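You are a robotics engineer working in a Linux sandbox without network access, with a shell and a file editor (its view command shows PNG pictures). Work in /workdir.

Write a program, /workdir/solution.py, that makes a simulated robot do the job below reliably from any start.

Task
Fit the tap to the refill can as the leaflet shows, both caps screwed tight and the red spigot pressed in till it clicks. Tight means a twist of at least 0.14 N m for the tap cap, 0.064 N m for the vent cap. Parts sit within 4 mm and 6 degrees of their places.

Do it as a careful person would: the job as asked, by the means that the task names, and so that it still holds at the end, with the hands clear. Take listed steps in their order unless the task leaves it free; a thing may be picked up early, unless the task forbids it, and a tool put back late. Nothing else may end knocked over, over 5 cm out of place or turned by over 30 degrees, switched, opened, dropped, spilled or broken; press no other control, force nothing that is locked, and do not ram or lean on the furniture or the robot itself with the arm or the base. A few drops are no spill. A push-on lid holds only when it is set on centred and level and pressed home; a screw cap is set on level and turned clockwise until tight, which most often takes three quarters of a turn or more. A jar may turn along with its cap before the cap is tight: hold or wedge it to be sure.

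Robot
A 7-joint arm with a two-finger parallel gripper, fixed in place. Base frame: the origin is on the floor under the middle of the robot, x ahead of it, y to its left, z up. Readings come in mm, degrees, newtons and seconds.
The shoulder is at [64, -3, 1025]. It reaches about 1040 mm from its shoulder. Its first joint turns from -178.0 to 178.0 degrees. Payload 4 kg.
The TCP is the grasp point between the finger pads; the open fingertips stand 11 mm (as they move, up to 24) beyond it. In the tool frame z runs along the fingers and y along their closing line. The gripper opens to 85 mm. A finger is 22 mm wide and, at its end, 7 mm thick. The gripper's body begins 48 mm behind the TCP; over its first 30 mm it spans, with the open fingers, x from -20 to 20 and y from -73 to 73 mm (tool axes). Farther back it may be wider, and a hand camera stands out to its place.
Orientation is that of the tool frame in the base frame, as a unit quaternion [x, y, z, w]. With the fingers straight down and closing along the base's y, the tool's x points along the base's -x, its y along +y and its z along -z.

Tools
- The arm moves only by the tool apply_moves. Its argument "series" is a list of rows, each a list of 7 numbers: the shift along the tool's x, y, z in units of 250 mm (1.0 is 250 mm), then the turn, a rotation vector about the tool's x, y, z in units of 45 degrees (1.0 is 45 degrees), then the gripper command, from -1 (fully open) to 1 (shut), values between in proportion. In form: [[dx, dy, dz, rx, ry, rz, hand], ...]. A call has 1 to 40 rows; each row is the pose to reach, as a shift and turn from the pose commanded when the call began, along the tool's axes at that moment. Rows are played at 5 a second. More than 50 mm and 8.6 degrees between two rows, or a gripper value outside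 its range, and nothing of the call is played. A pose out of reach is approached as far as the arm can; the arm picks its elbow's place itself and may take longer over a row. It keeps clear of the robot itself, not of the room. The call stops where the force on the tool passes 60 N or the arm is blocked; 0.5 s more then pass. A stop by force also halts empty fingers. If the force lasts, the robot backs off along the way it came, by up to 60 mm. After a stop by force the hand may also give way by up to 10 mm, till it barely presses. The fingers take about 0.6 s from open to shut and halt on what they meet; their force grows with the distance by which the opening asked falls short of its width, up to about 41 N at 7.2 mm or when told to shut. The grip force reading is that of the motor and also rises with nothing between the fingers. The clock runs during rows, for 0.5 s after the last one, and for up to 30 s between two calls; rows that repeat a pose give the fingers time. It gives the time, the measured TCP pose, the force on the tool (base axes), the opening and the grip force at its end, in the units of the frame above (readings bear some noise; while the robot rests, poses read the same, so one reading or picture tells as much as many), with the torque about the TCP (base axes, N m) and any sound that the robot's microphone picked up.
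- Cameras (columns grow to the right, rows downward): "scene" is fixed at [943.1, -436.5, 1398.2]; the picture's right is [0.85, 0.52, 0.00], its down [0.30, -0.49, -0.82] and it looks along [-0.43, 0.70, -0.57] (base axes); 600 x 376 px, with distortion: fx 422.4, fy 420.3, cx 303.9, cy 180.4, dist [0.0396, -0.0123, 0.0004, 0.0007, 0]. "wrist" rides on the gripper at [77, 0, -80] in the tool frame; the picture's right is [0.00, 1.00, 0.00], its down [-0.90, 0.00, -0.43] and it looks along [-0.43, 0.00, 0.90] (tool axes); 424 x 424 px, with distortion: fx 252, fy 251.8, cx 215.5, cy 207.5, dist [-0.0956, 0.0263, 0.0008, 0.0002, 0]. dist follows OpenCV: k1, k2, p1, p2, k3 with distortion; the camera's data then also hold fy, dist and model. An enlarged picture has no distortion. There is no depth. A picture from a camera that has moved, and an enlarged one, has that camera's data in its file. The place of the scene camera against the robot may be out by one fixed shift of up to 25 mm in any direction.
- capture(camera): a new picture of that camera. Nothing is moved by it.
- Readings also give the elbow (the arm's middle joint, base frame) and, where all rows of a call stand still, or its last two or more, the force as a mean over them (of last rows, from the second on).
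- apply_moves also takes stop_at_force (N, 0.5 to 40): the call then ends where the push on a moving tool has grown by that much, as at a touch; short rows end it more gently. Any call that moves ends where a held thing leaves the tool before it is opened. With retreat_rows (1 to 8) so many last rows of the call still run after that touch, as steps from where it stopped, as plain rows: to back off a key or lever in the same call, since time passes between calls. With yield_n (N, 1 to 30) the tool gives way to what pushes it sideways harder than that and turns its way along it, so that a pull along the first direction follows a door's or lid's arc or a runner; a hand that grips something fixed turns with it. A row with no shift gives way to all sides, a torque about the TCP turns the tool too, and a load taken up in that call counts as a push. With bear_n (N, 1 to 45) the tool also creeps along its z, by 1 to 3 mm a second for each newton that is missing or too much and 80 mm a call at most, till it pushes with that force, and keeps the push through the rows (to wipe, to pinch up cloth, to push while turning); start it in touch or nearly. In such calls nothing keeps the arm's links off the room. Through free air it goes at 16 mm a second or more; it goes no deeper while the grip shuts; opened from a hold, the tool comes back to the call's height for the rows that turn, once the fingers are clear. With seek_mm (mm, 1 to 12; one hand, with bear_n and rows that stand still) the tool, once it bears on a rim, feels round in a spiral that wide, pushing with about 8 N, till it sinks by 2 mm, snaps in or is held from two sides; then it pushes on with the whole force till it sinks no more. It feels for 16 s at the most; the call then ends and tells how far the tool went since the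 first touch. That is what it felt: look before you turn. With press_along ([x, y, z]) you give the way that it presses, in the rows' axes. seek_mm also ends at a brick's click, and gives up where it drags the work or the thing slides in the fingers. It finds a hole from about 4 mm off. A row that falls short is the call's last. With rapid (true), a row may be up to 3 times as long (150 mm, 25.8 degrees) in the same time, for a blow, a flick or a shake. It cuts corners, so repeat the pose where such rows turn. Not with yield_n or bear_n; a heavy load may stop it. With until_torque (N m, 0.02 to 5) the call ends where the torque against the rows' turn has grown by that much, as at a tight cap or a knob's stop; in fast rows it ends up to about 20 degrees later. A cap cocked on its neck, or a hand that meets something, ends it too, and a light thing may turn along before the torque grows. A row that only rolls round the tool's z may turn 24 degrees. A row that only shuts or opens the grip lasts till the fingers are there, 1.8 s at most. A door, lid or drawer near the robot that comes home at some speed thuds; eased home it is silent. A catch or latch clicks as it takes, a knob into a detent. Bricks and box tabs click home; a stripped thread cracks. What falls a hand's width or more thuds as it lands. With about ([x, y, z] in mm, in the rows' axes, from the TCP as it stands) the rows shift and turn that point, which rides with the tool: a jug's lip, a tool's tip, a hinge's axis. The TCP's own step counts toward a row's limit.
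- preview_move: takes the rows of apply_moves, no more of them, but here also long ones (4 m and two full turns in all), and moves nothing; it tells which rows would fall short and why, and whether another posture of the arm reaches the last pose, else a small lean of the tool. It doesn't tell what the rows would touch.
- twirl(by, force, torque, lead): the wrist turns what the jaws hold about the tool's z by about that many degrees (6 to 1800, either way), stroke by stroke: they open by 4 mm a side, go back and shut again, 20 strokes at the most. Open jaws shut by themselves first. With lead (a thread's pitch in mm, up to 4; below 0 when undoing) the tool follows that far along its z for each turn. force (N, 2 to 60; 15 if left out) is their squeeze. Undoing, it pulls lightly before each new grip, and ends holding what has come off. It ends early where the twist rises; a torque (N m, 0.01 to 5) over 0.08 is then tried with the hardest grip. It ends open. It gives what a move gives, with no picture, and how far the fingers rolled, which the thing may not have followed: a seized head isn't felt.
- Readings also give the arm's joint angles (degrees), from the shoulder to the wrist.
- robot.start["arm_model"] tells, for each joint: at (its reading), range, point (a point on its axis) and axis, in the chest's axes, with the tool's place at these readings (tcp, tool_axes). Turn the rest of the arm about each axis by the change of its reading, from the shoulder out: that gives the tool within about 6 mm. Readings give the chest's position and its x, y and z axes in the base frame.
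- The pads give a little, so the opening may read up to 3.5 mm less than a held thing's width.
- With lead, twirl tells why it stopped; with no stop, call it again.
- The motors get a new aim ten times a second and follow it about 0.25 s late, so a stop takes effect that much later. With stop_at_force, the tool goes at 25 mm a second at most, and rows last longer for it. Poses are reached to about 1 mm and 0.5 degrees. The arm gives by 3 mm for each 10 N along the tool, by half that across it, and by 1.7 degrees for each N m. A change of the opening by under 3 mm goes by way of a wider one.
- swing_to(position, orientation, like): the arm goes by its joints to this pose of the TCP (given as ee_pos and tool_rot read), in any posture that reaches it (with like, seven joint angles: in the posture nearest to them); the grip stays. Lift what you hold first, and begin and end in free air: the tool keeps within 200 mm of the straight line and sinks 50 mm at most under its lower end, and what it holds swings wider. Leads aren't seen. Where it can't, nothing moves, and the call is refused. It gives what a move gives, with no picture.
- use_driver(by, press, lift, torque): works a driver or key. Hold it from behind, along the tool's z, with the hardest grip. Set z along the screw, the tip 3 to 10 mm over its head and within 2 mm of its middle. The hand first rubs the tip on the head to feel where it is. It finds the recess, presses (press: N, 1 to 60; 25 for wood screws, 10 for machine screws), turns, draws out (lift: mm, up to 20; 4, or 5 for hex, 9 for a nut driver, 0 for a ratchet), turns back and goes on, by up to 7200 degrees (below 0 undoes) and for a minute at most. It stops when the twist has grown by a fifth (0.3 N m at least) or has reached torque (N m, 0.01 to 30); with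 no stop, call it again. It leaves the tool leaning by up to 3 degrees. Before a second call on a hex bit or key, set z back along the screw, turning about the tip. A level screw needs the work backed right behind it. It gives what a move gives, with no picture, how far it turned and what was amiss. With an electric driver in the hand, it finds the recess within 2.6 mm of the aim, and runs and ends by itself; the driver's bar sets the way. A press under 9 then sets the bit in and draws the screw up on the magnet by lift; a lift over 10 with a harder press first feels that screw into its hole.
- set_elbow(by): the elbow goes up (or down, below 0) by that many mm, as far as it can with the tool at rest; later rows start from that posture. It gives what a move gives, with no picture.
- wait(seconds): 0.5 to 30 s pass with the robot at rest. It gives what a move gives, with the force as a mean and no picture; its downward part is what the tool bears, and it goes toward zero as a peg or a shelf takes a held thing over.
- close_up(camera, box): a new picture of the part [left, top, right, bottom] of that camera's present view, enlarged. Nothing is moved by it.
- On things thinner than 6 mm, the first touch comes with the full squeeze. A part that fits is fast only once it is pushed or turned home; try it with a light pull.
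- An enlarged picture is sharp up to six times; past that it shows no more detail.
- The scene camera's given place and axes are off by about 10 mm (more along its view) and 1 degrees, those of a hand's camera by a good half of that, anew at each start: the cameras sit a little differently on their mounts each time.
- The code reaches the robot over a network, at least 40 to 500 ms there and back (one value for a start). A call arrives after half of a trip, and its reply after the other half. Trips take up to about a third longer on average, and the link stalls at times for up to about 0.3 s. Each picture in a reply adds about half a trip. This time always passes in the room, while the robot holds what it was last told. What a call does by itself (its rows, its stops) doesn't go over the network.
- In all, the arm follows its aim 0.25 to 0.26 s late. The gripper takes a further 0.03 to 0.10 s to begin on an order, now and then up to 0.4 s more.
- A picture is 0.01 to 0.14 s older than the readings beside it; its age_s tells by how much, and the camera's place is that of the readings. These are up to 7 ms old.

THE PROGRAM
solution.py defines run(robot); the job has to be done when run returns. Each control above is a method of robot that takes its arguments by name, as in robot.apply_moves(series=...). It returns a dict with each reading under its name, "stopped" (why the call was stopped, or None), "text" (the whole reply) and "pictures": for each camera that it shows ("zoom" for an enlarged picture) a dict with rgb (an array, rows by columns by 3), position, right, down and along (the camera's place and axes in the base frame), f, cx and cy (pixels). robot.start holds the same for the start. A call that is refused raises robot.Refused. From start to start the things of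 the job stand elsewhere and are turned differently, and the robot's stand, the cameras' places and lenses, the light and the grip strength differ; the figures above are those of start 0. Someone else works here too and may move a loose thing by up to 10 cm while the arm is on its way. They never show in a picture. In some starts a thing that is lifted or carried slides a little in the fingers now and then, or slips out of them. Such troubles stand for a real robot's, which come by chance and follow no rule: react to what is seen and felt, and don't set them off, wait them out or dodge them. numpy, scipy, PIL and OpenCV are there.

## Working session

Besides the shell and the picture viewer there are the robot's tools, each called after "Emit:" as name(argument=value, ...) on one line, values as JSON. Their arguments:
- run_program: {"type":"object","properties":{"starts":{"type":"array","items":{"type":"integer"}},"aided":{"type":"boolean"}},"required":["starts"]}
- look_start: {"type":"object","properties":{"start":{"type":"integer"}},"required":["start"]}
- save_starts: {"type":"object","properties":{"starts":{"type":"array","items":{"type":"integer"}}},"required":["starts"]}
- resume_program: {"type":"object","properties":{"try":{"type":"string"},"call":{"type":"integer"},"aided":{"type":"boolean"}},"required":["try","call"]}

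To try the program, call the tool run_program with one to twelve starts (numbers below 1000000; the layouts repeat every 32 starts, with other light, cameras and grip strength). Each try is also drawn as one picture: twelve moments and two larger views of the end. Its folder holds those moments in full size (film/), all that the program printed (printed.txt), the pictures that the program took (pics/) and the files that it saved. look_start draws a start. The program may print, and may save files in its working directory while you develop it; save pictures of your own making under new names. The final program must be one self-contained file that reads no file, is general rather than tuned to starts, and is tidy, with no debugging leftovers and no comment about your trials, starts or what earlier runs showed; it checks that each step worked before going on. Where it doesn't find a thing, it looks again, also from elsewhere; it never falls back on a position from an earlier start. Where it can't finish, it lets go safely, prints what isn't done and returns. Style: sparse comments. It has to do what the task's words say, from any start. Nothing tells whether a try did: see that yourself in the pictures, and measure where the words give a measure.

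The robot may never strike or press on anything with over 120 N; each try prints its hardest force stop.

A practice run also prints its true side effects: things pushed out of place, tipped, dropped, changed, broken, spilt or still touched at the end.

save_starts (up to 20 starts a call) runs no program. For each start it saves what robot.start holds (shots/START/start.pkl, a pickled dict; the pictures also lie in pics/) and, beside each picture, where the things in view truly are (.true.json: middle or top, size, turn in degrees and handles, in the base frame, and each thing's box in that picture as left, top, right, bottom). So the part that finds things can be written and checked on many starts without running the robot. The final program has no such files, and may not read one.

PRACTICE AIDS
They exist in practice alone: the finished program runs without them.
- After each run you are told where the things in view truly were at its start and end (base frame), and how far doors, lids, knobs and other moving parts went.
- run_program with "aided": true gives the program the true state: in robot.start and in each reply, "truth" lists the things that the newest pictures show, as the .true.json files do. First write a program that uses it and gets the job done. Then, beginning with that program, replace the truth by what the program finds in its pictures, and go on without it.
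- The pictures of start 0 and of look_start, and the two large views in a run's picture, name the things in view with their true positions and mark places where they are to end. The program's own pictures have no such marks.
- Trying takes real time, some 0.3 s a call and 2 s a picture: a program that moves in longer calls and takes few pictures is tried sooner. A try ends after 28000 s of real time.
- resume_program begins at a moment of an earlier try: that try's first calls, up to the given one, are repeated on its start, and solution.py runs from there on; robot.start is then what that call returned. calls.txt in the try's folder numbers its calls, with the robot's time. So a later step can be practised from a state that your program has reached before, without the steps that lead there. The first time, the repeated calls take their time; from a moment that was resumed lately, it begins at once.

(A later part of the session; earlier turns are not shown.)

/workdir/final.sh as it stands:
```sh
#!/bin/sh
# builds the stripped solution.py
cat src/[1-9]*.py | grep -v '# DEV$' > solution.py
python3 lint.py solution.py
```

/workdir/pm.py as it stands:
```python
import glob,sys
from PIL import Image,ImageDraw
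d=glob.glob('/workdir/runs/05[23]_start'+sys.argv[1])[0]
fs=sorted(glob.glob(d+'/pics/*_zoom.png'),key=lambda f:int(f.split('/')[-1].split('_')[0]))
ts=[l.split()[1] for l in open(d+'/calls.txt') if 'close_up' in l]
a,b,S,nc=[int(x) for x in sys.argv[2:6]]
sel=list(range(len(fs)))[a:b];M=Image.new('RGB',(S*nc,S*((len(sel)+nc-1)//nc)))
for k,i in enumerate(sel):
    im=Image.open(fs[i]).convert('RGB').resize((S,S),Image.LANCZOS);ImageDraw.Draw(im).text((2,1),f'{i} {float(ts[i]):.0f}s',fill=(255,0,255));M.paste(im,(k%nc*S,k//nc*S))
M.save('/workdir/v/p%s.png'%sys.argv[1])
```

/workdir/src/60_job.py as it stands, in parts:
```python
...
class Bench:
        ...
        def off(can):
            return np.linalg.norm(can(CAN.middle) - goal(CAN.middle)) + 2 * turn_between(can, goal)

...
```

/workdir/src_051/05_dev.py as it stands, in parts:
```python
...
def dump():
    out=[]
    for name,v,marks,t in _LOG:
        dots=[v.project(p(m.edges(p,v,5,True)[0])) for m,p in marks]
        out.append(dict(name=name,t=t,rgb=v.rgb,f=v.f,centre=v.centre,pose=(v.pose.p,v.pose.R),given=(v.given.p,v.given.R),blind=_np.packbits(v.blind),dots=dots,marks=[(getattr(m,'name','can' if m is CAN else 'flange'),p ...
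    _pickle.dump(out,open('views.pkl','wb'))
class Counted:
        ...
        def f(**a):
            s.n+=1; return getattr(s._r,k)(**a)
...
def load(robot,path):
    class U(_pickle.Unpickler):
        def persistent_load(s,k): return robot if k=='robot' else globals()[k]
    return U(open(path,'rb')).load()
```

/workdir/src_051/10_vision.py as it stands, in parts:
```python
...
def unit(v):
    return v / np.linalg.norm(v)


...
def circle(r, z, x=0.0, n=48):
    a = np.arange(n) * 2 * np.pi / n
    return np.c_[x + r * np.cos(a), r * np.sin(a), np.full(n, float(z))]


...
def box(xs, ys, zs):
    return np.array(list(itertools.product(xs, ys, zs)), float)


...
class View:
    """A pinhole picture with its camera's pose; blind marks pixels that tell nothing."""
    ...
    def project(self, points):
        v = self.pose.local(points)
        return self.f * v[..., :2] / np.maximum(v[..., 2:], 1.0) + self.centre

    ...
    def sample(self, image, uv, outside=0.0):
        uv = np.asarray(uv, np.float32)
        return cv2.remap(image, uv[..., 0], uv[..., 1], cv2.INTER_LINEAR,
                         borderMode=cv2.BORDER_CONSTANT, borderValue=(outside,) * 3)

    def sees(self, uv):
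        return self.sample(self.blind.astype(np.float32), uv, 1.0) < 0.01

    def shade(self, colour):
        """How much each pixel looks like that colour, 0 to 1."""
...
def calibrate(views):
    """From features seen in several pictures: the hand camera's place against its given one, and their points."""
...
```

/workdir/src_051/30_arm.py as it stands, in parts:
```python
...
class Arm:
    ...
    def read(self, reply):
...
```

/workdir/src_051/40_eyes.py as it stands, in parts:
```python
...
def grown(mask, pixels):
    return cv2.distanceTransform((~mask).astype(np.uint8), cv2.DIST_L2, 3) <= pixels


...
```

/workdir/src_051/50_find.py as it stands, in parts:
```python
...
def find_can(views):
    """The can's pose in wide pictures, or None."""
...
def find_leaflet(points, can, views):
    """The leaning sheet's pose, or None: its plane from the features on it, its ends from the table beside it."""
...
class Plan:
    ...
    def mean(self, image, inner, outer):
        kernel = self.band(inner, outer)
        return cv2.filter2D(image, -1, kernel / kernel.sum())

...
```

Emit:
run_program(starts=[87,119,151])

```text
start 87: the program ran to its end; ended at 960 s after 519 calls; force stops 0; side effects: none; picture: runs/054_start87/film.png
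truly, at the start (base frame, mm): refill can middle [400.0, 526.0, 823.0], turned -173.0 degrees; strainer cup middle [564.0, 631.0, 761.0], turned -54.0 degrees; sealing ring middle [571.0, 263.0, 764.0], turned -43.0 degrees; tap cap middle [451.0, 343.0, 765.0], turned 146.0 degrees; tap spigot middle [561.0, 382.0, 761.0], turned -83.0 degrees; vent cap middle [769.0, 234.0, 748.0], turned 63.0 degrees
truly, at the end (base frame, mm): refill can middle [401.0, 524.0, 823.0], turned 179.0 degrees; tap cap middle [466.0, 527.0, 918.0], turned 178.0 degrees; tap spigot middle [466.0, 523.0, 941.0], turned 0.0 degrees; vent cap middle [371.0, 525.0, 896.0], turned 1.0 degrees
The tap is fitted.

start 119: the program ran to its end; ended at 777 s after 396 calls; force stops 0; side effects: none; picture: runs/054_start119/film.png
truly, at the start (base frame, mm): refill can middle [400.0, 526.0, 823.0], turned -173.0 degrees; strainer cup middle [564.0, 631.0, 761.0], turned -54.0 degrees; sealing ring middle [571.0, 263.0, 764.0], turned -43.0 degrees; tap cap middle [451.0, 343.0, 765.0], turned 146.0 degrees; tap spigot middle [561.0, 382.0, 761.0], turned -83.0 degrees; vent cap middle [769.0, 234.0, 748.0], turned 63.0 degrees; tap parts board middle [642.0, 279.0, 758.0], turned -43.0 degrees
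truly, at the end (base frame, mm): refill can middle [401.0, 527.0, 823.0], turned -172.0 degrees; tap cap middle [465.0, 540.0, 918.0], turned -170.0 degrees; tap spigot middle [466.0, 537.0, 941.0], turned -170.0 degrees; vent cap middle [372.0, 523.0, 896.0], turned 5.0 degrees; tap parts board middle [642.0, 279.0, 758.0], turned -43.0 degrees
The tap is fitted.

start 151: the program ran to its end; ended at 1034 s after 524 calls; force stops 0; side effects: none; picture: runs/054_start151/film.png
truly, at the start (base frame, mm): refill can middle [400.0, 526.0, 823.0], turned -173.0 degrees; strainer cup middle [564.0, 631.0, 761.0], turned -54.0 degrees; sealing ring middle [571.0, 263.0, 764.0], turned -43.0 degrees; tap cap middle [451.0, 343.0, 765.0], turned 146.0 degrees; tap spigot middle [561.0, 382.0, 761.0], turned -83.0 degrees; vent cap middle [769.0, 234.0, 748.0], turned 63.0 degrees
truly, at the end (base frame, mm): refill can middle [400.0, 519.0, 823.0], turned -178.0 degrees; tap cap middle [465.0, 525.0, 918.0], turned -177.0 degrees; tap spigot middle [465.0, 521.0, 941.0], turned 2.0 degrees; vent cap middle [370.0, 517.0, 896.0], turned 7.0 degrees
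The tap is fitted.
```

```bash
cd /workdir; grep -E "make room|  slid|RESET|spout turned|ring under|snagged|blocked" runs/054_start*/notes.txt | cut -c1-150; ./final.sh; cp solution.py final_054.py; cp -r src src_054; grep -c -E "DEV|note\(" solution.py; md5sum solution.py
```

```text
runs/054_start119/notes.txt:[83] make room (array([-68.11, -55.2 ,   0.  ]), 15, 0)
runs/054_start119/notes.txt:[100]   slid [2.99 0.85 0.25] [4.1 0.9 0.2] 17.9 [390.37 519.2  741.78] -158.0
runs/054_start119/notes.txt:[736] make room (array([68.37, 53.74,  0.  ]), 15, 0)
runs/054_start119/notes.txt:[752]   slid [-3.66  0.66 -0.27] [-4.7  0.4  1.3] 17.8 [465.28 535.33 738.74] -172.1
runs/054_start151/notes.txt:[69] make room (array([-79.39,  -9.86,   0.  ]), 0, 0)
runs/054_start151/notes.txt:[90]   slid [ 3.59 -2.08 -0.16] [ 4.5 -0.1 -1.2] 18.0 [390.2  521.54 741.22] -172.9
runs/054_start151/notes.txt:[481] RESET -8.54135075329574
runs/054_start151/notes.txt:[595]   ring under cap [  0.59  -1.41 169.26] 1.0 0.92
runs/054_start151/notes.txt:[993] make room (array([79.95,  2.72,  0.  ]), 0, 0)
runs/054_start151/notes.txt:[1008]   slid [-4.1   0.66  0.22] [-5.3 -0.8  0.1] 18.2 [463.43 521.07 739.33] -177.6
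runs/054_start87/notes.txt:[76] make room (array([-67.98, -55.35,   0.  ]), 15, 0)
runs/054_start87/notes.txt:[93]   slid [2.96 0.93 1.16] [3.7 1.4 0.4] 18.3 [389.59 517.77 741.45] -158.4
runs/054_start87/notes.txt:[421] RESET 26.676427888252586
runs/054_start87/notes.txt:[535]   ring under cap [  0.67  -0.31 169.45] 1.0 0.98
runs/054_start87/notes.txt:[918] make room (array([75.78, 42.65,  0.  ]), 15, 0)
runs/054_start87/notes.txt:[937]   slid [-2.93 -1.9   0.49] [-4.9  0.5  1.5] 18.0 [465.62 522.04 739.35] 178.7
UNDEFINED top pairs
2247 lines; longest 130 ; over 130: []
suspect: [(88, 'return np.degrees(np.arccos(np.clip((np.trace(a.R @ b.R.T) -')]
0
0f02a8fb6ae1cb395282fc80c83de793  solution.py
```

Emit:
run_program(starts=[183,60,63,90,164,171])

```text
start 183: the program ran to its end; ended at 747 s after 397 calls; force stops 0; side effects: none; picture: runs/055_start183/film.png
truly, at the start (base frame, mm): refill can middle [400.0, 526.0, 823.0], turned -173.0 degrees; strainer cup middle [564.0, 631.0, 761.0], turned -54.0 degrees; sealing ring middle [571.0, 263.0, 764.0], turned -43.0 degrees; tap cap middle [451.0, 343.0, 765.0], turned 146.0 degrees; tap spigot middle [561.0, 382.0, 761.0], turned -83.0 degrees; vent cap middle [769.0, 234.0, 748.0], turned 63.0 degrees; tap parts board middle [642.0, 279.0, 758.0], turned -43.0 degrees
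truly, at the end (base frame, mm): refill can middle [399.0, 526.0, 823.0], turned -174.0 degrees; tap cap middle [464.0, 537.0, 918.0], turned -174.0 degrees; tap spigot middle [464.0, 533.0, 941.0], turned -174.0 degrees; vent cap middle [370.0, 523.0, 896.0], turned -1.0 degrees; tap parts board middle [642.0, 279.0, 758.0], turned -43.0 degrees
The tap is fitted.

start 60: the program ran to its end; ended at 730 s after 407 calls; force stops 0; side effects: none; picture: runs/055_start60/film.png
truly, at the start (base frame, mm): refill can middle [253.0, 427.0, 823.0], turned 11.0 degrees; strainer cup middle [589.0, 79.0, 759.0], turned -133.0 degrees; sealing ring middle [461.0, 193.0, 764.0], turned -51.0 degrees; tap cap middle [384.0, 287.0, 765.0], turned -81.0 degrees; tap spigot middle [602.0, 252.0, 771.0], turned 148.0 degrees; vent cap middle [586.0, 29.0, 748.0], turned -90.0 degrees
truly, at the end (base frame, mm): refill can middle [253.0, 427.0, 823.0], turned 11.0 degrees; tap cap middle [190.0, 411.0, 918.0], turned 13.0 degrees; tap spigot middle [189.0, 415.0, 941.0], turned -168.0 degrees; vent cap middle [283.0, 433.0, 896.0], turned -102.0 degrees
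The tap is fitted.

start 63: the program ran to its end; ended at 677 s after 353 calls; force stops 0; side effects: none; picture: runs/055_start63/film.png
truly, at the start (base frame, mm): refill can middle [327.0, 450.0, 823.0], turned 94.0 degrees; strainer cup middle [387.0, 202.0, 761.0], turned 162.0 degrees; sealing ring middle [536.0, 82.0, 764.0], turned -29.0 degrees; tap cap middle [583.0, 237.0, 772.0], turned 60.0 degrees; tap spigot middle [506.0, 247.0, 761.0], turned 5.0 degrees; vent cap middle [413.0, 310.0, 748.0], turned -138.0 degrees
truly, at the end (base frame, mm): refill can middle [327.0, 450.0, 823.0], turned 94.0 degrees; tap cap middle [335.0, 385.0, 918.0], turned 95.0 degrees; tap spigot middle [331.0, 385.0, 941.0], turned 95.0 degrees; vent cap middle [325.0, 480.0, 896.0], turned -170.0 degrees
The tap is fitted.

start 90: the program ran to its end; ended at 1133 s after 563 calls; force stops 0; side effects: none; picture: runs/055_start90/film.png
truly, at the start (base frame, mm): refill can middle [464.0, 438.0, 823.0], turned 144.0 degrees; strainer cup middle [572.0, 226.0, 761.0], turned -1.0 degrees; sealing ring middle [674.0, 168.0, 764.0], turned -45.0 degrees; tap cap middle [790.0, 265.0, 775.0], turned -128.0 degrees; tap spigot middle [689.0, 356.0, 761.0], turned -4.0 degrees; vent cap middle [593.0, 156.0, 748.0], turned -122.0 degrees
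truly, at the end (base frame, mm): refill can middle [467.0, 441.0, 823.0], turned 141.0 degrees; tap cap middle [520.0, 402.0, 918.0], turned 142.0 degrees; tap spigot middle [517.0, 400.0, 941.0], turned -38.0 degrees; vent cap middle [444.0, 460.0, 896.0], turned 165.0 degrees
The tap is fitted.

start 164: the program ran to its end; ended at 991 s after 579 calls; force stops 0; side effects: none; picture: runs/055_start164/film.png
truly, at the start (base frame, mm): refill can middle [424.0, 563.0, 823.0], turned 22.0 degrees; strainer cup middle [548.0, 264.0, 761.0], turned -89.0 degrees; sealing ring middle [674.0, 153.0, 764.0], turned -41.0 degrees; tap cap middle [508.0, 439.0, 765.0], turned -24.0 degrees; tap spigot middle [620.0, 356.0, 761.0], turned -133.0 degrees; vent cap middle [650.0, 284.0, 748.0], turned -95.0 degrees
truly, at the end (base frame, mm): refill can middle [423.0, 564.0, 823.0], turned 21.0 degrees; tap cap middle [364.0, 537.0, 918.0], turned 21.0 degrees; tap spigot middle [363.0, 541.0, 941.0], turned -157.0 degrees; vent cap middle [451.0, 574.0, 896.0], turned -127.0 degrees
The tap is fitted.

start 171: the program ran to its end; ended at 783 s after 402 calls; force stops 0; side effects: none; picture: runs/055_start171/film.png
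truly, at the start (base frame, mm): refill can middle [409.0, 548.0, 823.0], turned 31.0 degrees; strainer cup middle [559.0, 404.0, 761.0], turned -31.0 degrees; sealing ring middle [603.0, 238.0, 764.0], turned -45.0 degrees; tap cap middle [830.0, 201.0, 765.0], turned 132.0 degrees; tap spigot middle [710.0, 99.0, 761.0], turned 68.0 degrees; vent cap middle [778.0, 316.0, 752.0], turned -42.0 degrees
truly, at the end (base frame, mm): refill can middle [409.0, 549.0, 823.0], turned 31.0 degrees; tap cap middle [355.0, 512.0, 918.0], turned 31.0 degrees; tap spigot middle [353.0, 516.0, 941.0], turned 32.0 degrees; vent cap middle [435.0, 564.0, 896.0], turned -32.0 degrees
The tap is fitted.
```

Emit:
run_program(starts=[161,163,165,169,174,89])

```text
start 161: the program ran to its end; ended at 1011 s after 477 calls; force stops 0; side effects: none; picture: runs/056_start161/film.png
truly, at the start (base frame, mm): refill can middle [482.0, 478.0, 823.0], turned 58.0 degrees; strainer cup middle [604.0, 383.0, 761.0], turned 1.0 degrees; sealing ring middle [667.0, 171.0, 764.0], turned -45.0 degrees; tap cap middle [574.0, 287.0, 765.0], turned -122.0 degrees; tap spigot middle [774.0, 122.0, 771.0], turned -16.0 degrees; vent cap middle [493.0, 306.0, 748.0], turned 108.0 degrees; soap bar middle [103.0, 640.0, 751.0], turned -41.0 degrees; sample flask middle [169.0, 700.0, 750.0], turned -48.0 degrees
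truly, at the end (base frame, mm): refill can middle [483.0, 478.0, 823.0], turned 55.0 degrees; tap cap middle [449.0, 423.0, 918.0], turned 56.0 degrees; tap spigot middle [769.0, 547.0, 752.0], turned -162.0 degrees; vent cap middle [493.0, 306.0, 748.0], turned 108.0 degrees; soap bar middle [103.0, 640.0, 751.0], turned -41.0 degrees; sample flask middle [169.0, 700.0, 750.0], turned -48.0 degrees
Stopped: the spigot was not found.
Not done: the spigot pressed in; the vent cap screwed tight; the can back in its place.

start 163: the program ran to its end; ended at 598 s after 335 calls; force stops 0; side effects: none; picture: runs/056_start163/film.png
truly, at the start (base frame, mm): refill can middle [328.0, 371.0, 823.0], turned -36.0 degrees; strainer cup middle [483.0, 273.0, 761.0], turned 74.0 degrees; sealing ring middle [568.0, 75.0, 764.0], turned -39.0 degrees; tap cap middle [498.0, 169.0, 765.0], turned 138.0 degrees; tap spigot middle [681.0, -23.0, 761.0], turned -165.0 degrees; vent cap middle [483.0, 437.0, 748.0], turned -51.0 degrees; tap parts board middle [639.0, 96.0, 758.0], turned -39.0 degrees; tap leaflet middle [743.0, 305.0, 873.0], turned -45.0 degrees
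truly, at the end (base frame, mm): refill can middle [327.0, 373.0, 823.0], turned -36.0 degrees; tap cap middle [273.0, 408.0, 918.0], turned -37.0 degrees; tap spigot middle [275.0, 411.0, 941.0], turned -37.0 degrees; vent cap middle [352.0, 355.0, 896.0], turned -93.0 degrees; tap parts board middle [639.0, 96.0, 758.0], turned -39.0 degrees; tap leaflet middle [743.0, 305.0, 873.0], turned -45.0 degrees
The tap is fitted.

start 165: the program ran to its end; ended at 1435 s after 659 calls; force stops 0; side effects: none; picture: runs/056_start165/film.png
truly, at the start (base frame, mm): refill can middle [455.0, 333.0, 823.0], turned -3.0 degrees; strainer cup middle [743.0, -71.0, 761.0], turned -134.0 degrees; sealing ring middle [623.0, 55.0, 764.0], turned -45.0 degrees; tap cap middle [839.0, 50.0, 769.0], turned 62.0 degrees; tap spigot middle [641.0, 206.0, 761.0], turned -179.0 degrees; vent cap middle [578.0, 241.0, 748.0], turned -1.0 degrees
truly, at the end (base frame, mm): refill can middle [455.0, 332.0, 823.0], turned -3.0 degrees; tap cap middle [390.0, 332.0, 918.0], turned -3.0 degrees; vent cap middle [485.0, 330.0, 896.0], turned -71.0 degrees
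The tap is fitted.

start 169: the program ran to its end; ended at 619 s after 333 calls; force stops 0; side effects: none; picture: runs/056_start169/film.png
truly, at the start (base frame, mm): refill can middle [392.0, 498.0, 823.0], turned -32.0 degrees; strainer cup middle [712.0, 146.0, 761.0], turned 73.0 degrees; sealing ring middle [532.0, 238.0, 764.0], turned -45.0 degrees; tap cap middle [529.0, 389.0, 765.0], turned -64.0 degrees; tap spigot middle [636.0, 334.0, 771.0], turned 4.0 degrees; vent cap middle [493.0, 186.0, 748.0], turned -129.0 degrees
truly, at the end (base frame, mm): refill can middle [391.0, 501.0, 823.0], turned -38.0 degrees; tap cap middle [337.0, 538.0, 918.0], turned -36.0 degrees; tap spigot middle [339.0, 541.0, 941.0], turned -36.0 degrees; vent cap middle [414.0, 483.0, 896.0], turned 111.0 degrees
The tap is fitted.

start 174: the program ran to its end; ended at 898 s after 395 calls; force stops 0; side effects: none; picture: runs/056_start174/film.png
truly, at the start (base frame, mm): refill can middle [389.0, 461.0, 823.0], turned 2.0 degrees; strainer cup middle [458.0, 297.0, 761.0], turned -145.0 degrees; sealing ring middle [578.0, 182.0, 764.0], turned -45.0 degrees; tap cap middle [746.0, 213.0, 775.0], turned 166.0 degrees; tap spigot middle [605.0, 383.0, 761.0], turned -69.0 degrees; vent cap middle [533.0, 315.0, 748.0], turned 58.0 degrees
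truly, at the end (base frame, mm): refill can middle [386.0, 465.0, 823.0], turned -4.0 degrees; tap cap middle [321.0, 466.0, 918.0], turned -4.0 degrees; tap spigot middle [321.0, 469.0, 941.0], turned 177.0 degrees; vent cap middle [416.0, 463.0, 896.0], turned -2.0 degrees
The tap is fitted.

start 89: the program ran to its end; ended at 1807 s after 868 calls; force stops 0; side effects: none; picture: runs/056_start89/film.png
truly, at the start (base frame, mm): refill can middle [339.0, 502.0, 823.0], turned -42.0 degrees; strainer cup middle [776.0, 64.0, 761.0], turned -22.0 degrees; sealing ring middle [603.0, 168.0, 764.0], turned -45.0 degrees; tap cap middle [537.0, 338.0, 765.0], turned 58.0 degrees; tap spigot middle [499.0, 198.0, 761.0], turned 149.0 degrees; vent cap middle [546.0, 228.0, 748.0], turned 15.0 degrees; tap parts board middle [675.0, 180.0, 758.0], turned -45.0 degrees; tap leaflet middle [815.0, 378.0, 873.0], turned -45.0 degrees
truly, at the end (base frame, mm): refill can middle [336.0, 501.0, 823.0], turned -42.0 degrees; tap cap middle [285.0, 542.0, 918.0], turned -43.0 degrees; tap spigot middle [288.0, 545.0, 941.0], turned 137.0 degrees; vent cap middle [546.0, 228.0, 748.0], turned 15.0 degrees; tap parts board middle [675.0, 180.0, 758.0], turned -45.0 degrees; tap leaflet middle [815.0, 378.0, 873.0], turned -45.0 degrees
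Stopped: the vent cap was not found.
Not done: the vent cap screwed tight; the can back in its place.
```

```bash
cd /workdir; sed -i 's/05\[23\]_start/05[5-9]_start/' pm.py; for s in 89 161 165; do ls runs/056_start$s/pics/*_zoom.png | wc -l; done; python3 pm.py 89 -84 999 130 12; python3 pm.py 161 -78 999 130 12; python3 pm.py 165 -12 999 160 6; sed -n '/^class Plan/,/^def near_edge/p' src/50_find.py
```

```text
279
174
170
class Plan:
    """The table seen from above, put together from wide pictures."""
    CELL = 2.5

    def __init__(self, views, room):
        self.views, self.table, self.can = views, room.table, room.things[CAN]
        steps = np.arange(-700, 700, self.CELL)
        self.xy = np.stack(np.meshgrid(steps, steps), -1) + self.can.p[:2]
        self.on_can = (np.abs(self.can.local(self.points(0))[..., :2] - [40, 0]) < [85, 58]).all(-1)
        self.in_room = room.before_wall(self.points(0)) > 10
        self.weights = {}
        self.hidden = {view: view.blind | (LEAFLET in room.things and grown(LEAFLET.mask(room.things[LEAFLET], view), 1))
                       for view in views}

    def points(self, height):
        return np.dstack([self.xy, np.full(self.xy.shape[:2], self.table + height)])

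    def warp(self, view, image, height):
        lens = np.array([[view.f, 0, view.centre[0]], [0, view.f, view.centre[1]], [0, 0, 1]])
        origin = np.r_[self.xy[0, 0], self.table + height] - view.pose.p
        matrix = lens @ view.pose.R.T @ np.array([X * self.CELL, Y * self.CELL, origin]).T
        return cv2.warpPerspective(image.astype(np.float32), matrix, self.xy.shape[:2],
                                   flags=cv2.INTER_LINEAR | cv2.WARP_INVERSE_MAP)

    def mosaic(self, image, height):
        """What the pictures show at each cell at that height; near and steep pictures count most."""
        if height not in self.weights:
            self.weights = {height: []}
            for view in self.views:
                drop = float(view.pose.p[2] - self.table - height)
                far = ((self.xy - view.pose.p[:2]) ** 2).sum(2).astype(np.float32) + drop ** 2
                seen = ~self.hidden[view] & ~(CAN.mask(self.can, view) & (height < CAN_TOP))
                steep = (far < 3 * drop ** 2) * (drop * 450 / far) ** 2
                self.weights[height].append(steep * (self.warp(view, seen, height) > 0.99))
        weights = self.weights[height]
        return (sum(self.warp(v, image(v), height) * w for v, w in zip(self.views, weights))
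                / (sum(weights) + 0.03)).astype(np.float32)

    def coloured(self, colour, height):
        return self.mosaic(lambda view: view.shade(colour), height)

    def band(self, inner, outer):
        steps = np.arange(-np.ceil(outer / self.CELL), np.ceil(outer / self.CELL) + 1) * self.CELL
        radius = np.hypot(*np.meshgrid(steps, steps))
        return ((radius >= inner) & (radius <= outer)).astype(np.uint8)

    def mean(self, image, inner, outer):
        kernel = self.band(inner, outer)
        return cv2.filter2D(image, -1, kernel / kernel.sum())

    def candidates(self, part, count=8):
        """The likeliest places of a part's middle, on the table or on the can, best first."""
        inside, outside, heights = {
            STRAINER: ((0, 20), [(36, 46)], (26, 36)), RING: ((18, 22), [(0, 11), (30, 38)], (4, 14, 24)),
            CAP: ((0, 22), [(42, 52)], (26,)), SPIGOT: ((0, 9), [(26, 34)], (12, 30)),
            VENT: ((0, 9), [(21, 28)], (14, 24))}[part]
        found = []
        for height in (*heights, CAN_TOP + heights[0]):
            shade = self.coloured(part.colour, height)
            shade = cv2.morphologyEx(shade, cv2.MORPH_TOPHAT, self.band(0, part.radius + 16))
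            ground, mat = (self.mean(self.coloured(colour, height), *outside[-1])
                           for colour in ("yellow" if height > CAN_TOP else "wood", "mat"))
            score = self.mean(shade, *inside) - 0.8 * np.max([self.mean(shade, *b) for b in outside], axis=0)
            score *= ramp(ground + 0.3 * mat, 0.1, 0.4) * (1 - 0.4 * mat) * (self.on_can == (height > CAN_TOP)) * self.in_room
            peaks = (score > 0.15) & (score == cv2.dilate(score, np.ones((15, 15), np.uint8)))
            found += [(score[i, j], np.r_[self.xy[i, j], self.table + height]) for i, j in np.argwhere(peaks)]
        kept = []
        for _, point in sorted(found, key=lambda pair: -pair[0]):
            if len(kept) < count and all(np.linalg.norm(point - other) > 35 for other in kept):
                kept.append(point)
                note("  candidate", part.name, round(float(_), 2), point)  # DEV
        return kept

    def board(self):
        """The pose of the parts board, which is yellower than the table, or None."""
        wood = np.float32(self.coloured("wood", BOARD_TOP) * (1 - self.coloured("yellow", BOARD_TOP)) > 0.7)
        tint = self.mosaic(lambda v: (v.smooth[..., 0] - v.smooth[..., 2]) / (v.smooth[..., [0, 2]].sum(2) + 8), BOARD_TOP)
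        black = self.mean(self.coloured("black", 28), 0, 12)
        cells = np.stack(np.meshgrid(*[np.arange(-64, 65) * self.CELL] * 2, [0]), -1)[:, :, 0]

        def average(patch):
            kernel = (patch / patch.sum()).astype(np.float32)
            cover = cv2.filter2D(wood, -1, kernel)
            return cv2.filter2D(tint * wood, -1, kernel) / (cover + 1e-3), cover

        best = 0, None
        for yaw in range(0, 180, 4):
            gap = (np.abs(cells @ turn(Z, yaw)) - [85, 100, 200]).max(2)
            (inside, covered), (beside, framed) = average(gap < 0), average((gap > 3) & (gap < 22))
            score = (inside - beside) * ramp(covered, 0.45, 0.65) * ramp(framed, 0.3, 0.5)
            if score.max() > best[0]:
                best = score.max(), Pose([*self.xy.reshape(-1, 2)[score.argmax()], self.table], turn(Z, yaw))
        if best[0] < 0.03:
            return None
        pose = fit(Model("wood", [BOARD.solids[0].points]), best[1], self.views, [(r, False) for r in (7, 5, 4, 3)], ON_TABLE)

        def holder(pose):
            j, i = np.round((pose(HOLDER)[:2] - self.xy[0, 0]) / self.CELL).astype(int).clip(0, len(black) - 1)
            return black[i, j]

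        note("  board", round(float(best[0]), 3), pose.p, round(pose.yaw, 1))  # DEV
        return max((pose, pose.turned(turn(Z, 180))), key=holder)

    def clutter(self, colour):
        """Points on the things of that colour that stand about."""
        shades = {view: cv2.dilate(view.shade(colour), np.ones((2, 2), np.uint8)) for view in self.views}
        return np.vstack([self.points(h)[::2, ::2][self.mosaic(shades.get, h)[::2, ::2] > 0.7] for h in (14, 24, 36, 50, 65)])

    def spots(self):
        """Points with bare table all round them."""
        wood = self.coloured("wood", 0) * (1 - self.coloured("yellow", 0))
        return self.points(0)[::8, ::8][self.mean(wood, 0, 50)[::8, ::8] > 0.93]


def near_edge(spots, shoulder):
```

View /workdir/v/p89.png

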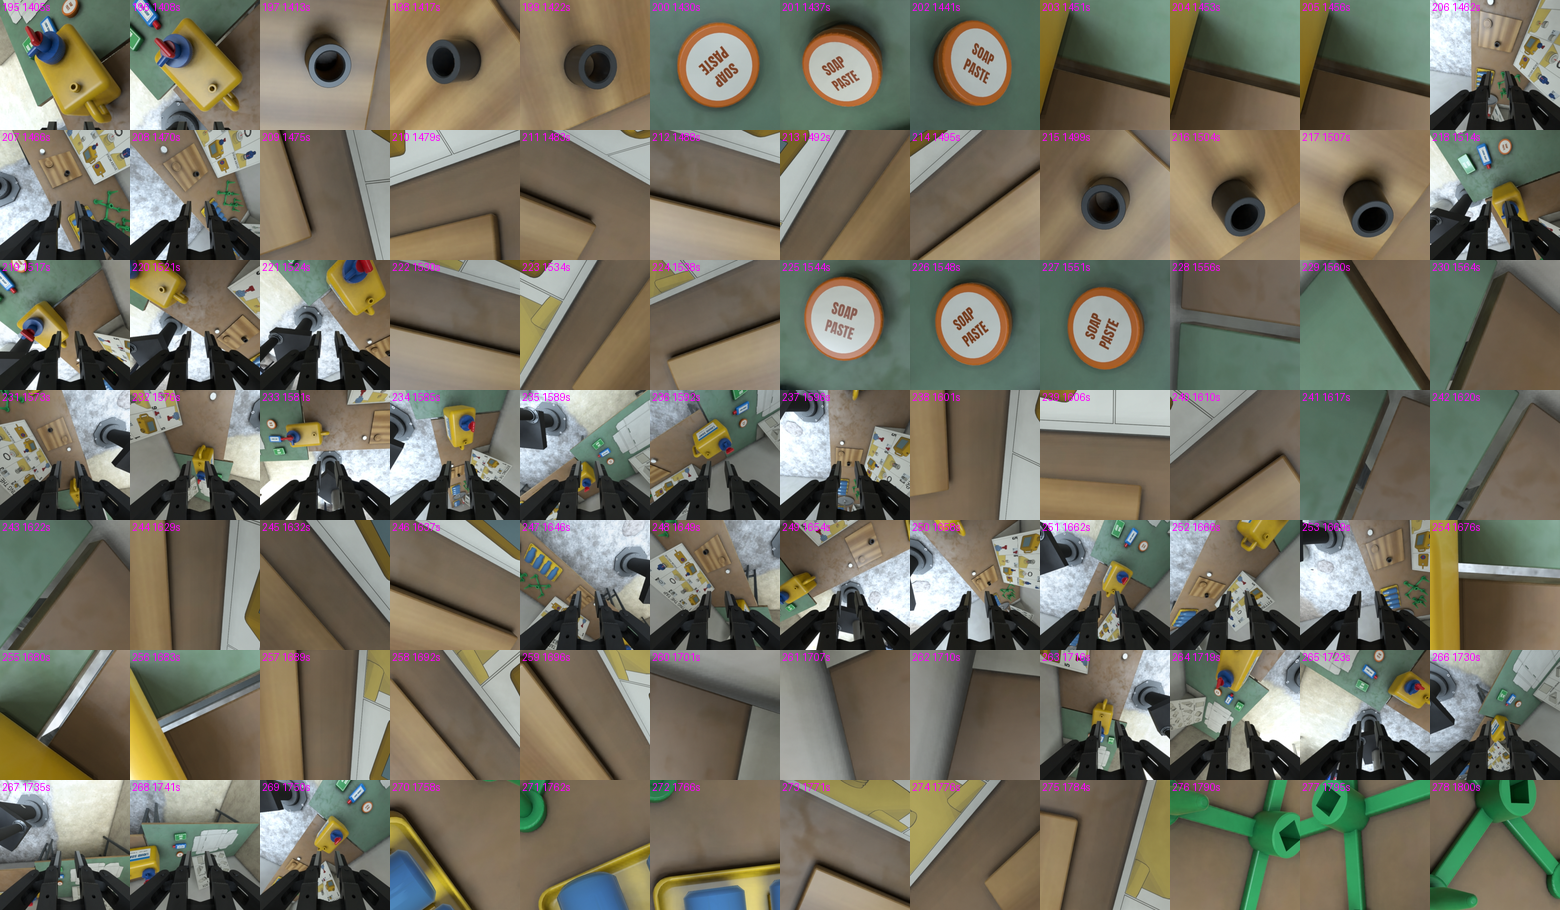

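View /workdir/v/p161.png

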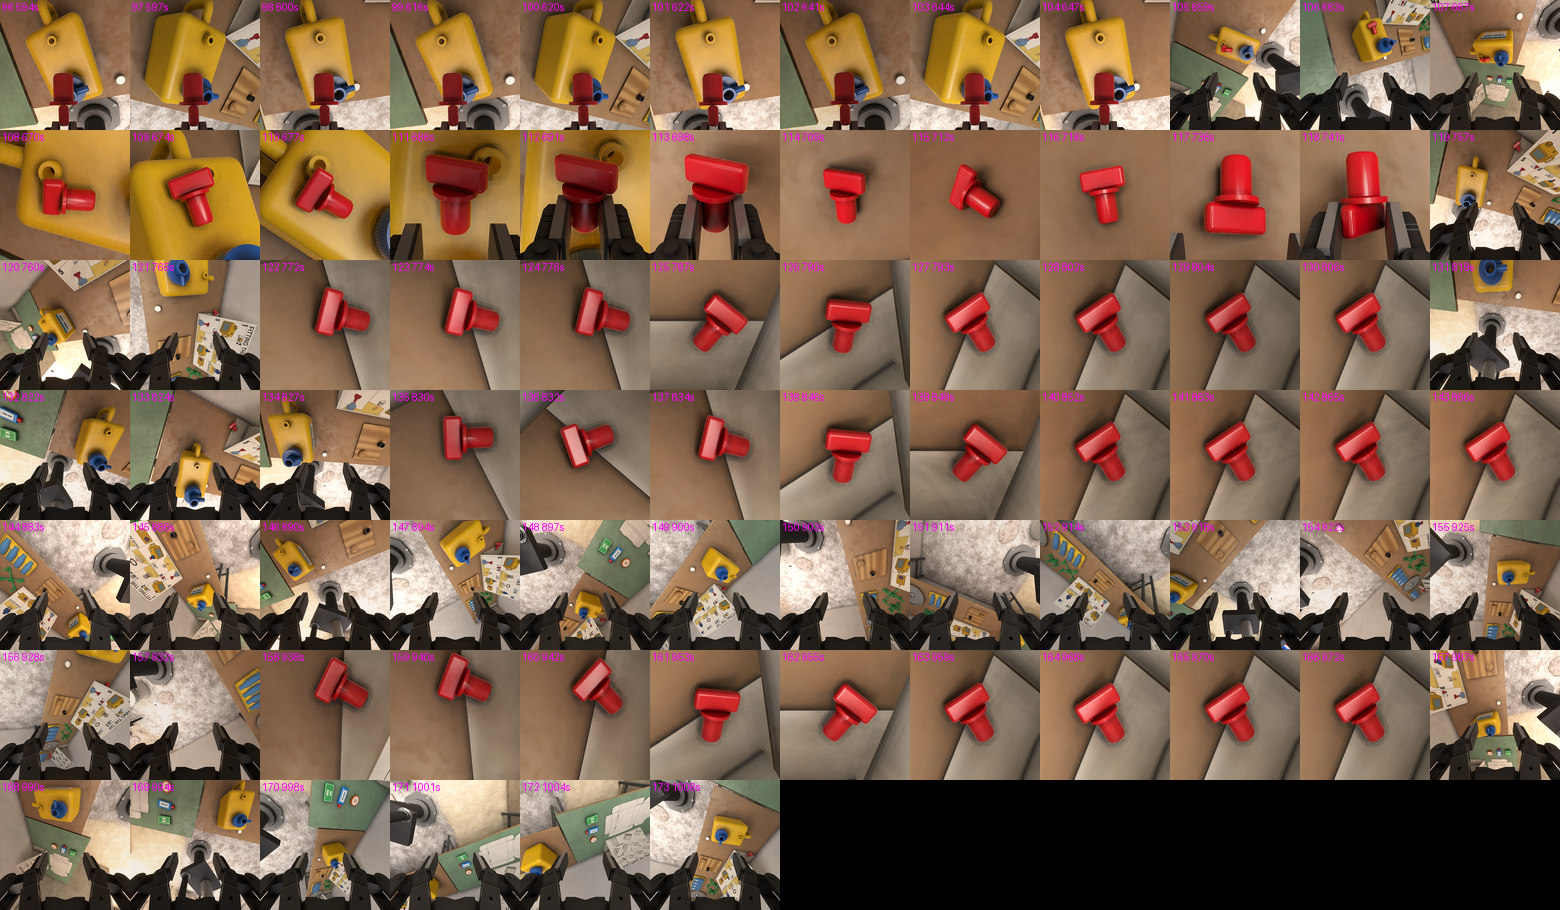

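View /workdir/v/p165.png

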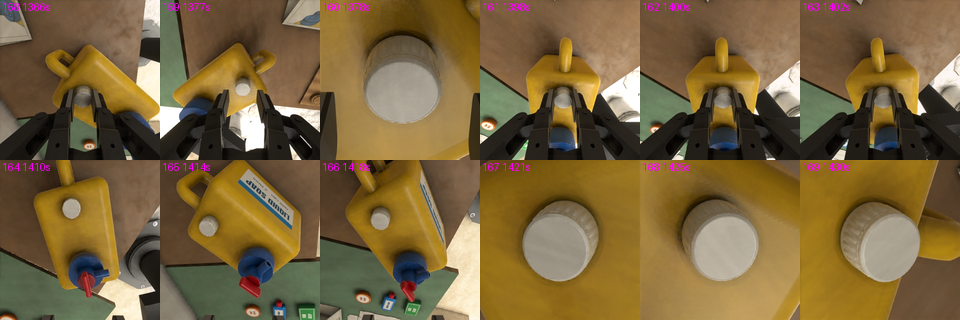

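```bash
cd /workdir; sed -n '/^class View/,/def sample/p' src/10_vision.py; grep -n '"white"' src/*.py | cut -c1-120; cat > t60.py <<'E'
exec(open('/workdir/off.py').read())
import json
from PIL import Image
def pics(d,idx):
    fs=sorted(glob.glob(f'/workdir/runs/{d}/pics/*_zoom.png'),key=lambda f:int(f.split('/')[-1].split('_')[0]))
    return [View(dict(json.load(open(fs[i][:-3]+'json')),rgb=np.array(Image.open(fs[i]).convert('RGB')))) for i in idx]
if __name__=='__main__':
  note=lambda *a:0
  for d,vent,st in (('056_start89',(546,228,757),(776,64,777)),('056_start161',(493,306,757),(604,383,777)),('056_start165',(578,241,757),(743,-71,777)),('056_start163',(483,437,757),(483,273,777)),('056_start169',(493,186,757),(712,146,777)),('056_start174',(533,315,757),(458,297,777)),('055_start60',(586,29,757),(589,79,777)),('055_start63',(413,310,757),(387,202,777)),('055_start90',(593,156,757),(572,226,777))):
    vs=pics(d,range(7));m,_=calibrate(vs);out=[]
    for v in vs:
        v.pose=v.given@m;uv=v.project(np.array(vent)+circle(5,0,n=8))
        c=v.sample(v.smooth,uv).mean(0)+4
        if c.min()>70: out.append('%d,%d,%d r/b %.2f r/g %.2f w %.2f'%(*c,c[0]/c[2],c[0]/c[1],v.sample(v.shade('white'),uv).mean()))
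    print(d,*out[:4],sep=' | ')
E
python3 t60.py; python3 pm.py 161 62 100 130 10
```

```text
class View:
    """A pinhole picture with its camera's pose; blind marks pixels that tell nothing."""

    def __init__(self, picture):
        self.rgb, self.f = picture["rgb"], picture["f"]
        self.centre = np.array([picture["cx"], picture["cy"]]) - 0.5
        axes = np.array([picture["right"], picture["down"], picture["along"]]).T
        self.pose = self.given = Pose(picture["position"], Rot.from_matrix(axes).as_matrix())
        self.smooth = cv2.GaussianBlur(self.rgb.astype(np.float32), (0, 0), 0.9)
        self.blind = np.zeros(self.rgb.shape[:2], bool)
        self.shades = {}

    def project(self, points):
        v = self.pose.local(points)
        return self.f * v[..., :2] / np.maximum(v[..., 2:], 1.0) + self.centre

    def rays(self, uv):
        uv = np.asarray(uv, float)
        return np.concatenate([(uv - self.centre) / self.f, np.ones_like(uv[..., :1])], -1)

    def scale(self, point):
        """Pixels for each mm at that point."""
        return self.f / max(self.pose.local(point)[2], 20.0)

    def sample(self, image, uv, outside=0.0):
src/10_vision.py:250:                "white": lambda: grey * ramp(g, 25, 50),
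src/20_models.py:81:FLANGE = Model("white", [lathe((23.4, 36.2), (23.4, 37.7)), lathe((16.6, 37.7), (16.6, 41))],
src/20_models.py:83:STRAINER = Part("strainer", "white", [lathe((13.5, 0), (17.5, 4), (18, 36.2)), *(s.points for s in F
src/20_models.py:103:VENT = Cap("vent cap", "white", [lathe((12.5, 0), (12.5, 15.4), (11, 17))], [], (VENT_X, 0, 147.3),
src/20_models.py:113:LEAFLET = Model("white", [[(side * (LEAFLET_WIDTH / 2 + 3), y, z) for side in (1, -1)
src/50_find.py:80:        paper += ((view.sample(view.shade("white") - bare, uv) * clear).sum(1))Traceback (most recent call last):
  File "/workdir/t60.py", line 14, in <module>
    if c.min()>70: out.append('%d,%d,%d r/b %.2f r/g %.2f w %.2f'%(*c,c[0]/c[2],c[0]/c[1],v.sample(v.shade('white'),uv).mean()))
                                                                           ~^^^
IndexError: index 2 is out of bounds for axis 0 with size 1
```

View /workdir/v/p161.png

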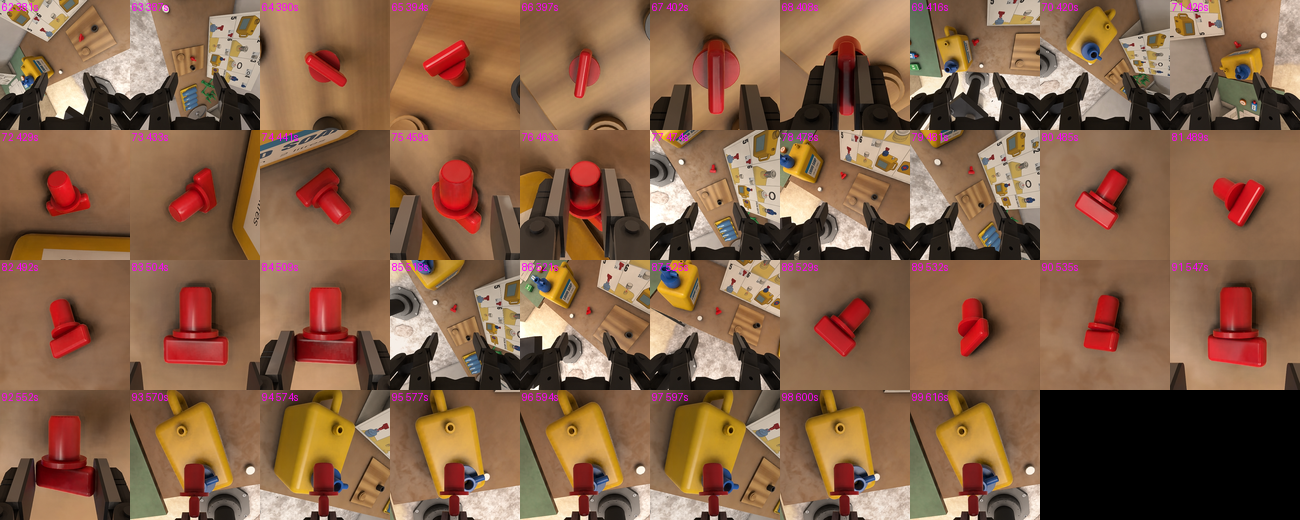

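```bash
cd /workdir; sed -i 's/c=v.sample(v.smooth,uv).mean(0)+4/c=v.sample(v.smooth,uv[None]).reshape(-1,3).mean(0)+4/; s/v.sample(v.shade(.white.),uv)/v.sample(v.shade("white"),uv[None])/' t60.py; python3 t60.py; sed -n 56,100p src/50_find.py
```

```text
056_start89 | 233,244,246 r/b 0.94 r/g 0.95 w 1.00 | 226,237,241 r/b 0.94 r/g 0.95 w 1.00 | 209,218,220 r/b 0.95 r/g 0.96 w 1.00 | 221,233,238 r/b 0.93 r/g 0.95 w 1.00
056_start161 | 236,216,195 r/b 1.21 r/g 1.09 w 1.00 | 235,214,193 r/b 1.21 r/g 1.10 w 1.00 | 254,239,222 r/b 1.14 r/g 1.06 w 1.00 | 240,228,215 r/b 1.12 r/g 1.05 w 1.00
056_start165 | 168,158,140 r/b 1.20 r/g 1.07 w 1.00 | 209,197,177 r/b 1.18 r/g 1.06 w 1.00 | 177,168,151 r/b 1.18 r/g 1.06 w 1.00 | 177,168,152 r/b 1.16 r/g 1.05 w 1.00
056_start163 | 211,206,207 r/b 1.02 r/g 1.02 w 1.00 | 220,216,220 r/b 1.00 r/g 1.02 w 1.00 | 214,212,217 r/b 0.99 r/g 1.01 w 1.00 | 214,213,217 r/b 0.98 r/g 1.00 w 1.00
056_start169 | 244,237,224 r/b 1.09 r/g 1.03 w 1.00 | 241,235,221 r/b 1.09 r/g 1.02 w 1.00 | 248,243,231 r/b 1.08 r/g 1.02 w 1.00 | 246,241,228 r/b 1.08 r/g 1.02 w 1.00
056_start174 | 213,205,198 r/b 1.07 r/g 1.04 w 1.00 | 207,199,194 r/b 1.07 r/g 1.04 w 1.00 | 219,212,206 r/b 1.06 r/g 1.03 w 1.00 | 218,212,207 r/b 1.05 r/g 1.03 w 1.00
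055_start60 | 241,241,228 r/b 1.06 r/g 1.00 w 1.00 | 118,117,111 r/b 1.06 r/g 1.00 w 0.47 | 218,215,202 r/b 1.08 r/g 1.02 w 1.00 | 255,253,246 r/b 1.03 r/g 1.01 w 1.00
055_start63 | 199,188,179 r/b 1.11 r/g 1.06 w 1.00 | 195,185,175 r/b 1.11 r/g 1.06 w 1.00 | 197,187,179 r/b 1.10 r/g 1.06 w 1.00 | 187,179,173 r/b 1.08 r/g 1.04 w 1.00
055_start90 | 231,219,204 r/b 1.13 r/g 1.05 w 1.00 | 219,208,193 r/b 1.14 r/g 1.05 w 1.00 | 222,211,197 r/b 1.13 r/g 1.05 w 1.00 | 238,226,211 r/b 1.13 r/g 1.05 w 1.00
    if len(points) < 20:
        return None
    rng, best = np.random.default_rng(0), np.zeros(len(points), bool)
    for a, b, c in points[rng.integers(len(points), size=(1500, 3))]:
        normal = np.cross(b - a, c - a)
        if np.linalg.norm(normal) > 1000 and 0.2 < abs(unit(normal)[2]) < 0.85:
            on = np.abs((points - a) @ unit(normal)) < 4
            best = on if on.sum() > best.sum() else best
    if best.sum() < 20:
        return None
    middle = points[best].mean(0)
    normal = np.linalg.svd(points[best] - middle, full_matrices=False)[2][2]
    normal *= np.sign(normal[2])
    along = unit(np.cross(Z, normal))
    up = np.cross(normal, along)
    pose = Pose(middle - up * (middle[2] - can.p[2]) / up[2], np.array([along, up, normal]).T)
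    xs = np.arange(-500.0, 500, 2)
    foot = pose(box(xs, range(8, 80, 6), [0])).reshape(len(xs), -1, 3)
    paper, seen = np.zeros((2, len(xs)))
    for view in views:
        uv = view.project(foot)
        clear = view.sees(uv) & (view.sample(CAN.mask(can, view).astype(np.float32), uv) == 0)
        clear &= unit(view.pose.p - pose.p) @ normal > 0.3
        bare = view.shade("wood") * (1 - view.shade("yellow"))
        paper += ((view.sample(view.shade("white") - bare, uv) * clear).sum(1))
        seen += clear.sum(1)
    middle = xs[np.convolve(paper / (seen + 3), np.ones(LEAFLET_WIDTH // 2), "same").argmax()]
    note("leaflet", best.sum(), pose([middle, 0, 0]), round(heading(along), 1), round(angle(up, Z), 1))  # DEV
    return pose.shifted(along * middle)


class Plan:
    """The table seen from above, put together from wide pictures."""
    CELL = 2.5

    def __init__(self, views, room):
        self.views, self.table, self.can = views, room.table, room.things[CAN]
        steps = np.arange(-700, 700, self.CELL)
        self.xy = np.stack(np.meshgrid(steps, steps), -1) + self.can.p[:2]
        self.on_can = (np.abs(self.can.local(self.points(0))[..., :2] - [40, 0]) < [85, 58]).all(-1)
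        self.in_room = room.before_wall(self.points(0)) > 10
        self.weights = {}
        self.hidden = {view: view.blind | (LEAFLET in room.things and grown(LEAFLET.mask(room.things[LEAFLET], view), 1))
                       for view in views}
```

```bash
cd /workdir; cat > t61.py <<'E'
__name__='x';exec(open('/workdir/t60.py').read())
import sys
note=lambda *a:0
for d in sys.argv[1:]:
    vs=pics(d,range(7));m,pts=calibrate(vs)
    for v in vs: v.pose=v.given@m; v.blind=grown(v.smooth.max(2)<45,4)&(np.arange(424)[:,None]>250)
    can=find_can(vs);lf=find_leaflet(pts,can,vs)
    pickle.dump(((m.p,m.R),(can.p,can.R),(lf.p,lf.R)),open(f'/tmp/s_{d}.pkl','wb'))
    front=lf(box(np.arange(-200,201,10.),[0],[0]))[:,None]+unit(lf.axis*[1,1,0])*np.arange(20,240,10.)[:,None]
    paper=lf(box(np.arange(-170,171,10.),np.arange(10,200,10.),[0]))[None]
    def col(P):
        return np.vstack([v.sample(v.smooth,v.project(P))[v.sees(v.project(P))] for v in vs])+4
    t,p=col(front),col(paper);t=t[t[:,0]>60];p=p[p[:,2]>np.median(p[:,2])]
    print(d,'table b/r',np.percentile(t[:,2]/t[:,0],[25,50,75,90]),'g/r',np.percentile(t[:,1]/t[:,0],[50,75,90]),'paper b/r %.3f g/r %.3f'%(np.median(p[:,2]/p[:,0]),np.median(p[:,1]/p[:,0])),flush=True)
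E
export OMP_NUM_THREADS=1; (python3 t61.py 056_start89 056_start161 056_start165 056_start163 056_start169 056_start174 > /tmp/a0.txt 2>&1 & python3 t61.py 055_start60 055_start63 055_start90 055_start164 055_start171 055_start183 > /tmp/a1.txt 2>&1; wait); cat /tmp/a0.txt /tmp/a1.txt
```

```text
056_start89 table b/r [0.64 0.7  0.74 0.79] g/r [0.86 0.88 0.9 ] paper b/r 1.010 g/r 1.036
056_start161 table b/r [0.45 0.5  0.53 0.56] g/r [0.73 0.75 0.76] paper b/r 0.792 g/r 0.895
056_start165 table b/r [0.45 0.51 0.54 0.57] g/r [0.76 0.77 0.78] paper b/r 0.811 g/r 0.932
056_start163 table b/r [0.58 0.64 0.68 0.73] g/r [0.8  0.82 0.84] paper b/r 0.980 g/r 0.980
056_start169 table b/r [0.48 0.54 0.57 0.59] g/r [0.77 0.78 0.79] paper b/r 0.876 g/r 0.961
056_start174 table b/r [0.52 0.59 0.61 0.63] g/r [0.77 0.78 0.8 ] paper b/r 0.910 g/r 0.957
055_start60 table b/r [0.51 0.56 0.59 0.69] g/r [0.79 0.8  0.85] paper b/r 0.883 g/r 0.976
055_start63 table b/r [0.51 0.57 0.58 0.61] g/r [0.76 0.77 0.78] paper b/r 0.884 g/r 0.943
055_start90 table b/r [0.45 0.5  0.53 0.54] g/r [0.74 0.75 0.76] paper b/r 0.847 g/r 0.935
055_start164 table b/r [0.48 0.52 0.58 0.61] g/r [0.73 0.77 0.78] paper b/r 0.861 g/r 0.935
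055_start171 table b/r [0.54 0.61 0.63 0.66] g/r [0.81 0.82 0.84] paper b/r 0.971 g/r 1.007
055_start183 table b/r [0.51 0.57 0.6  0.62] g/r [0.78 0.79 0.8 ] paper b/r 0.917 g/r 0.967
```

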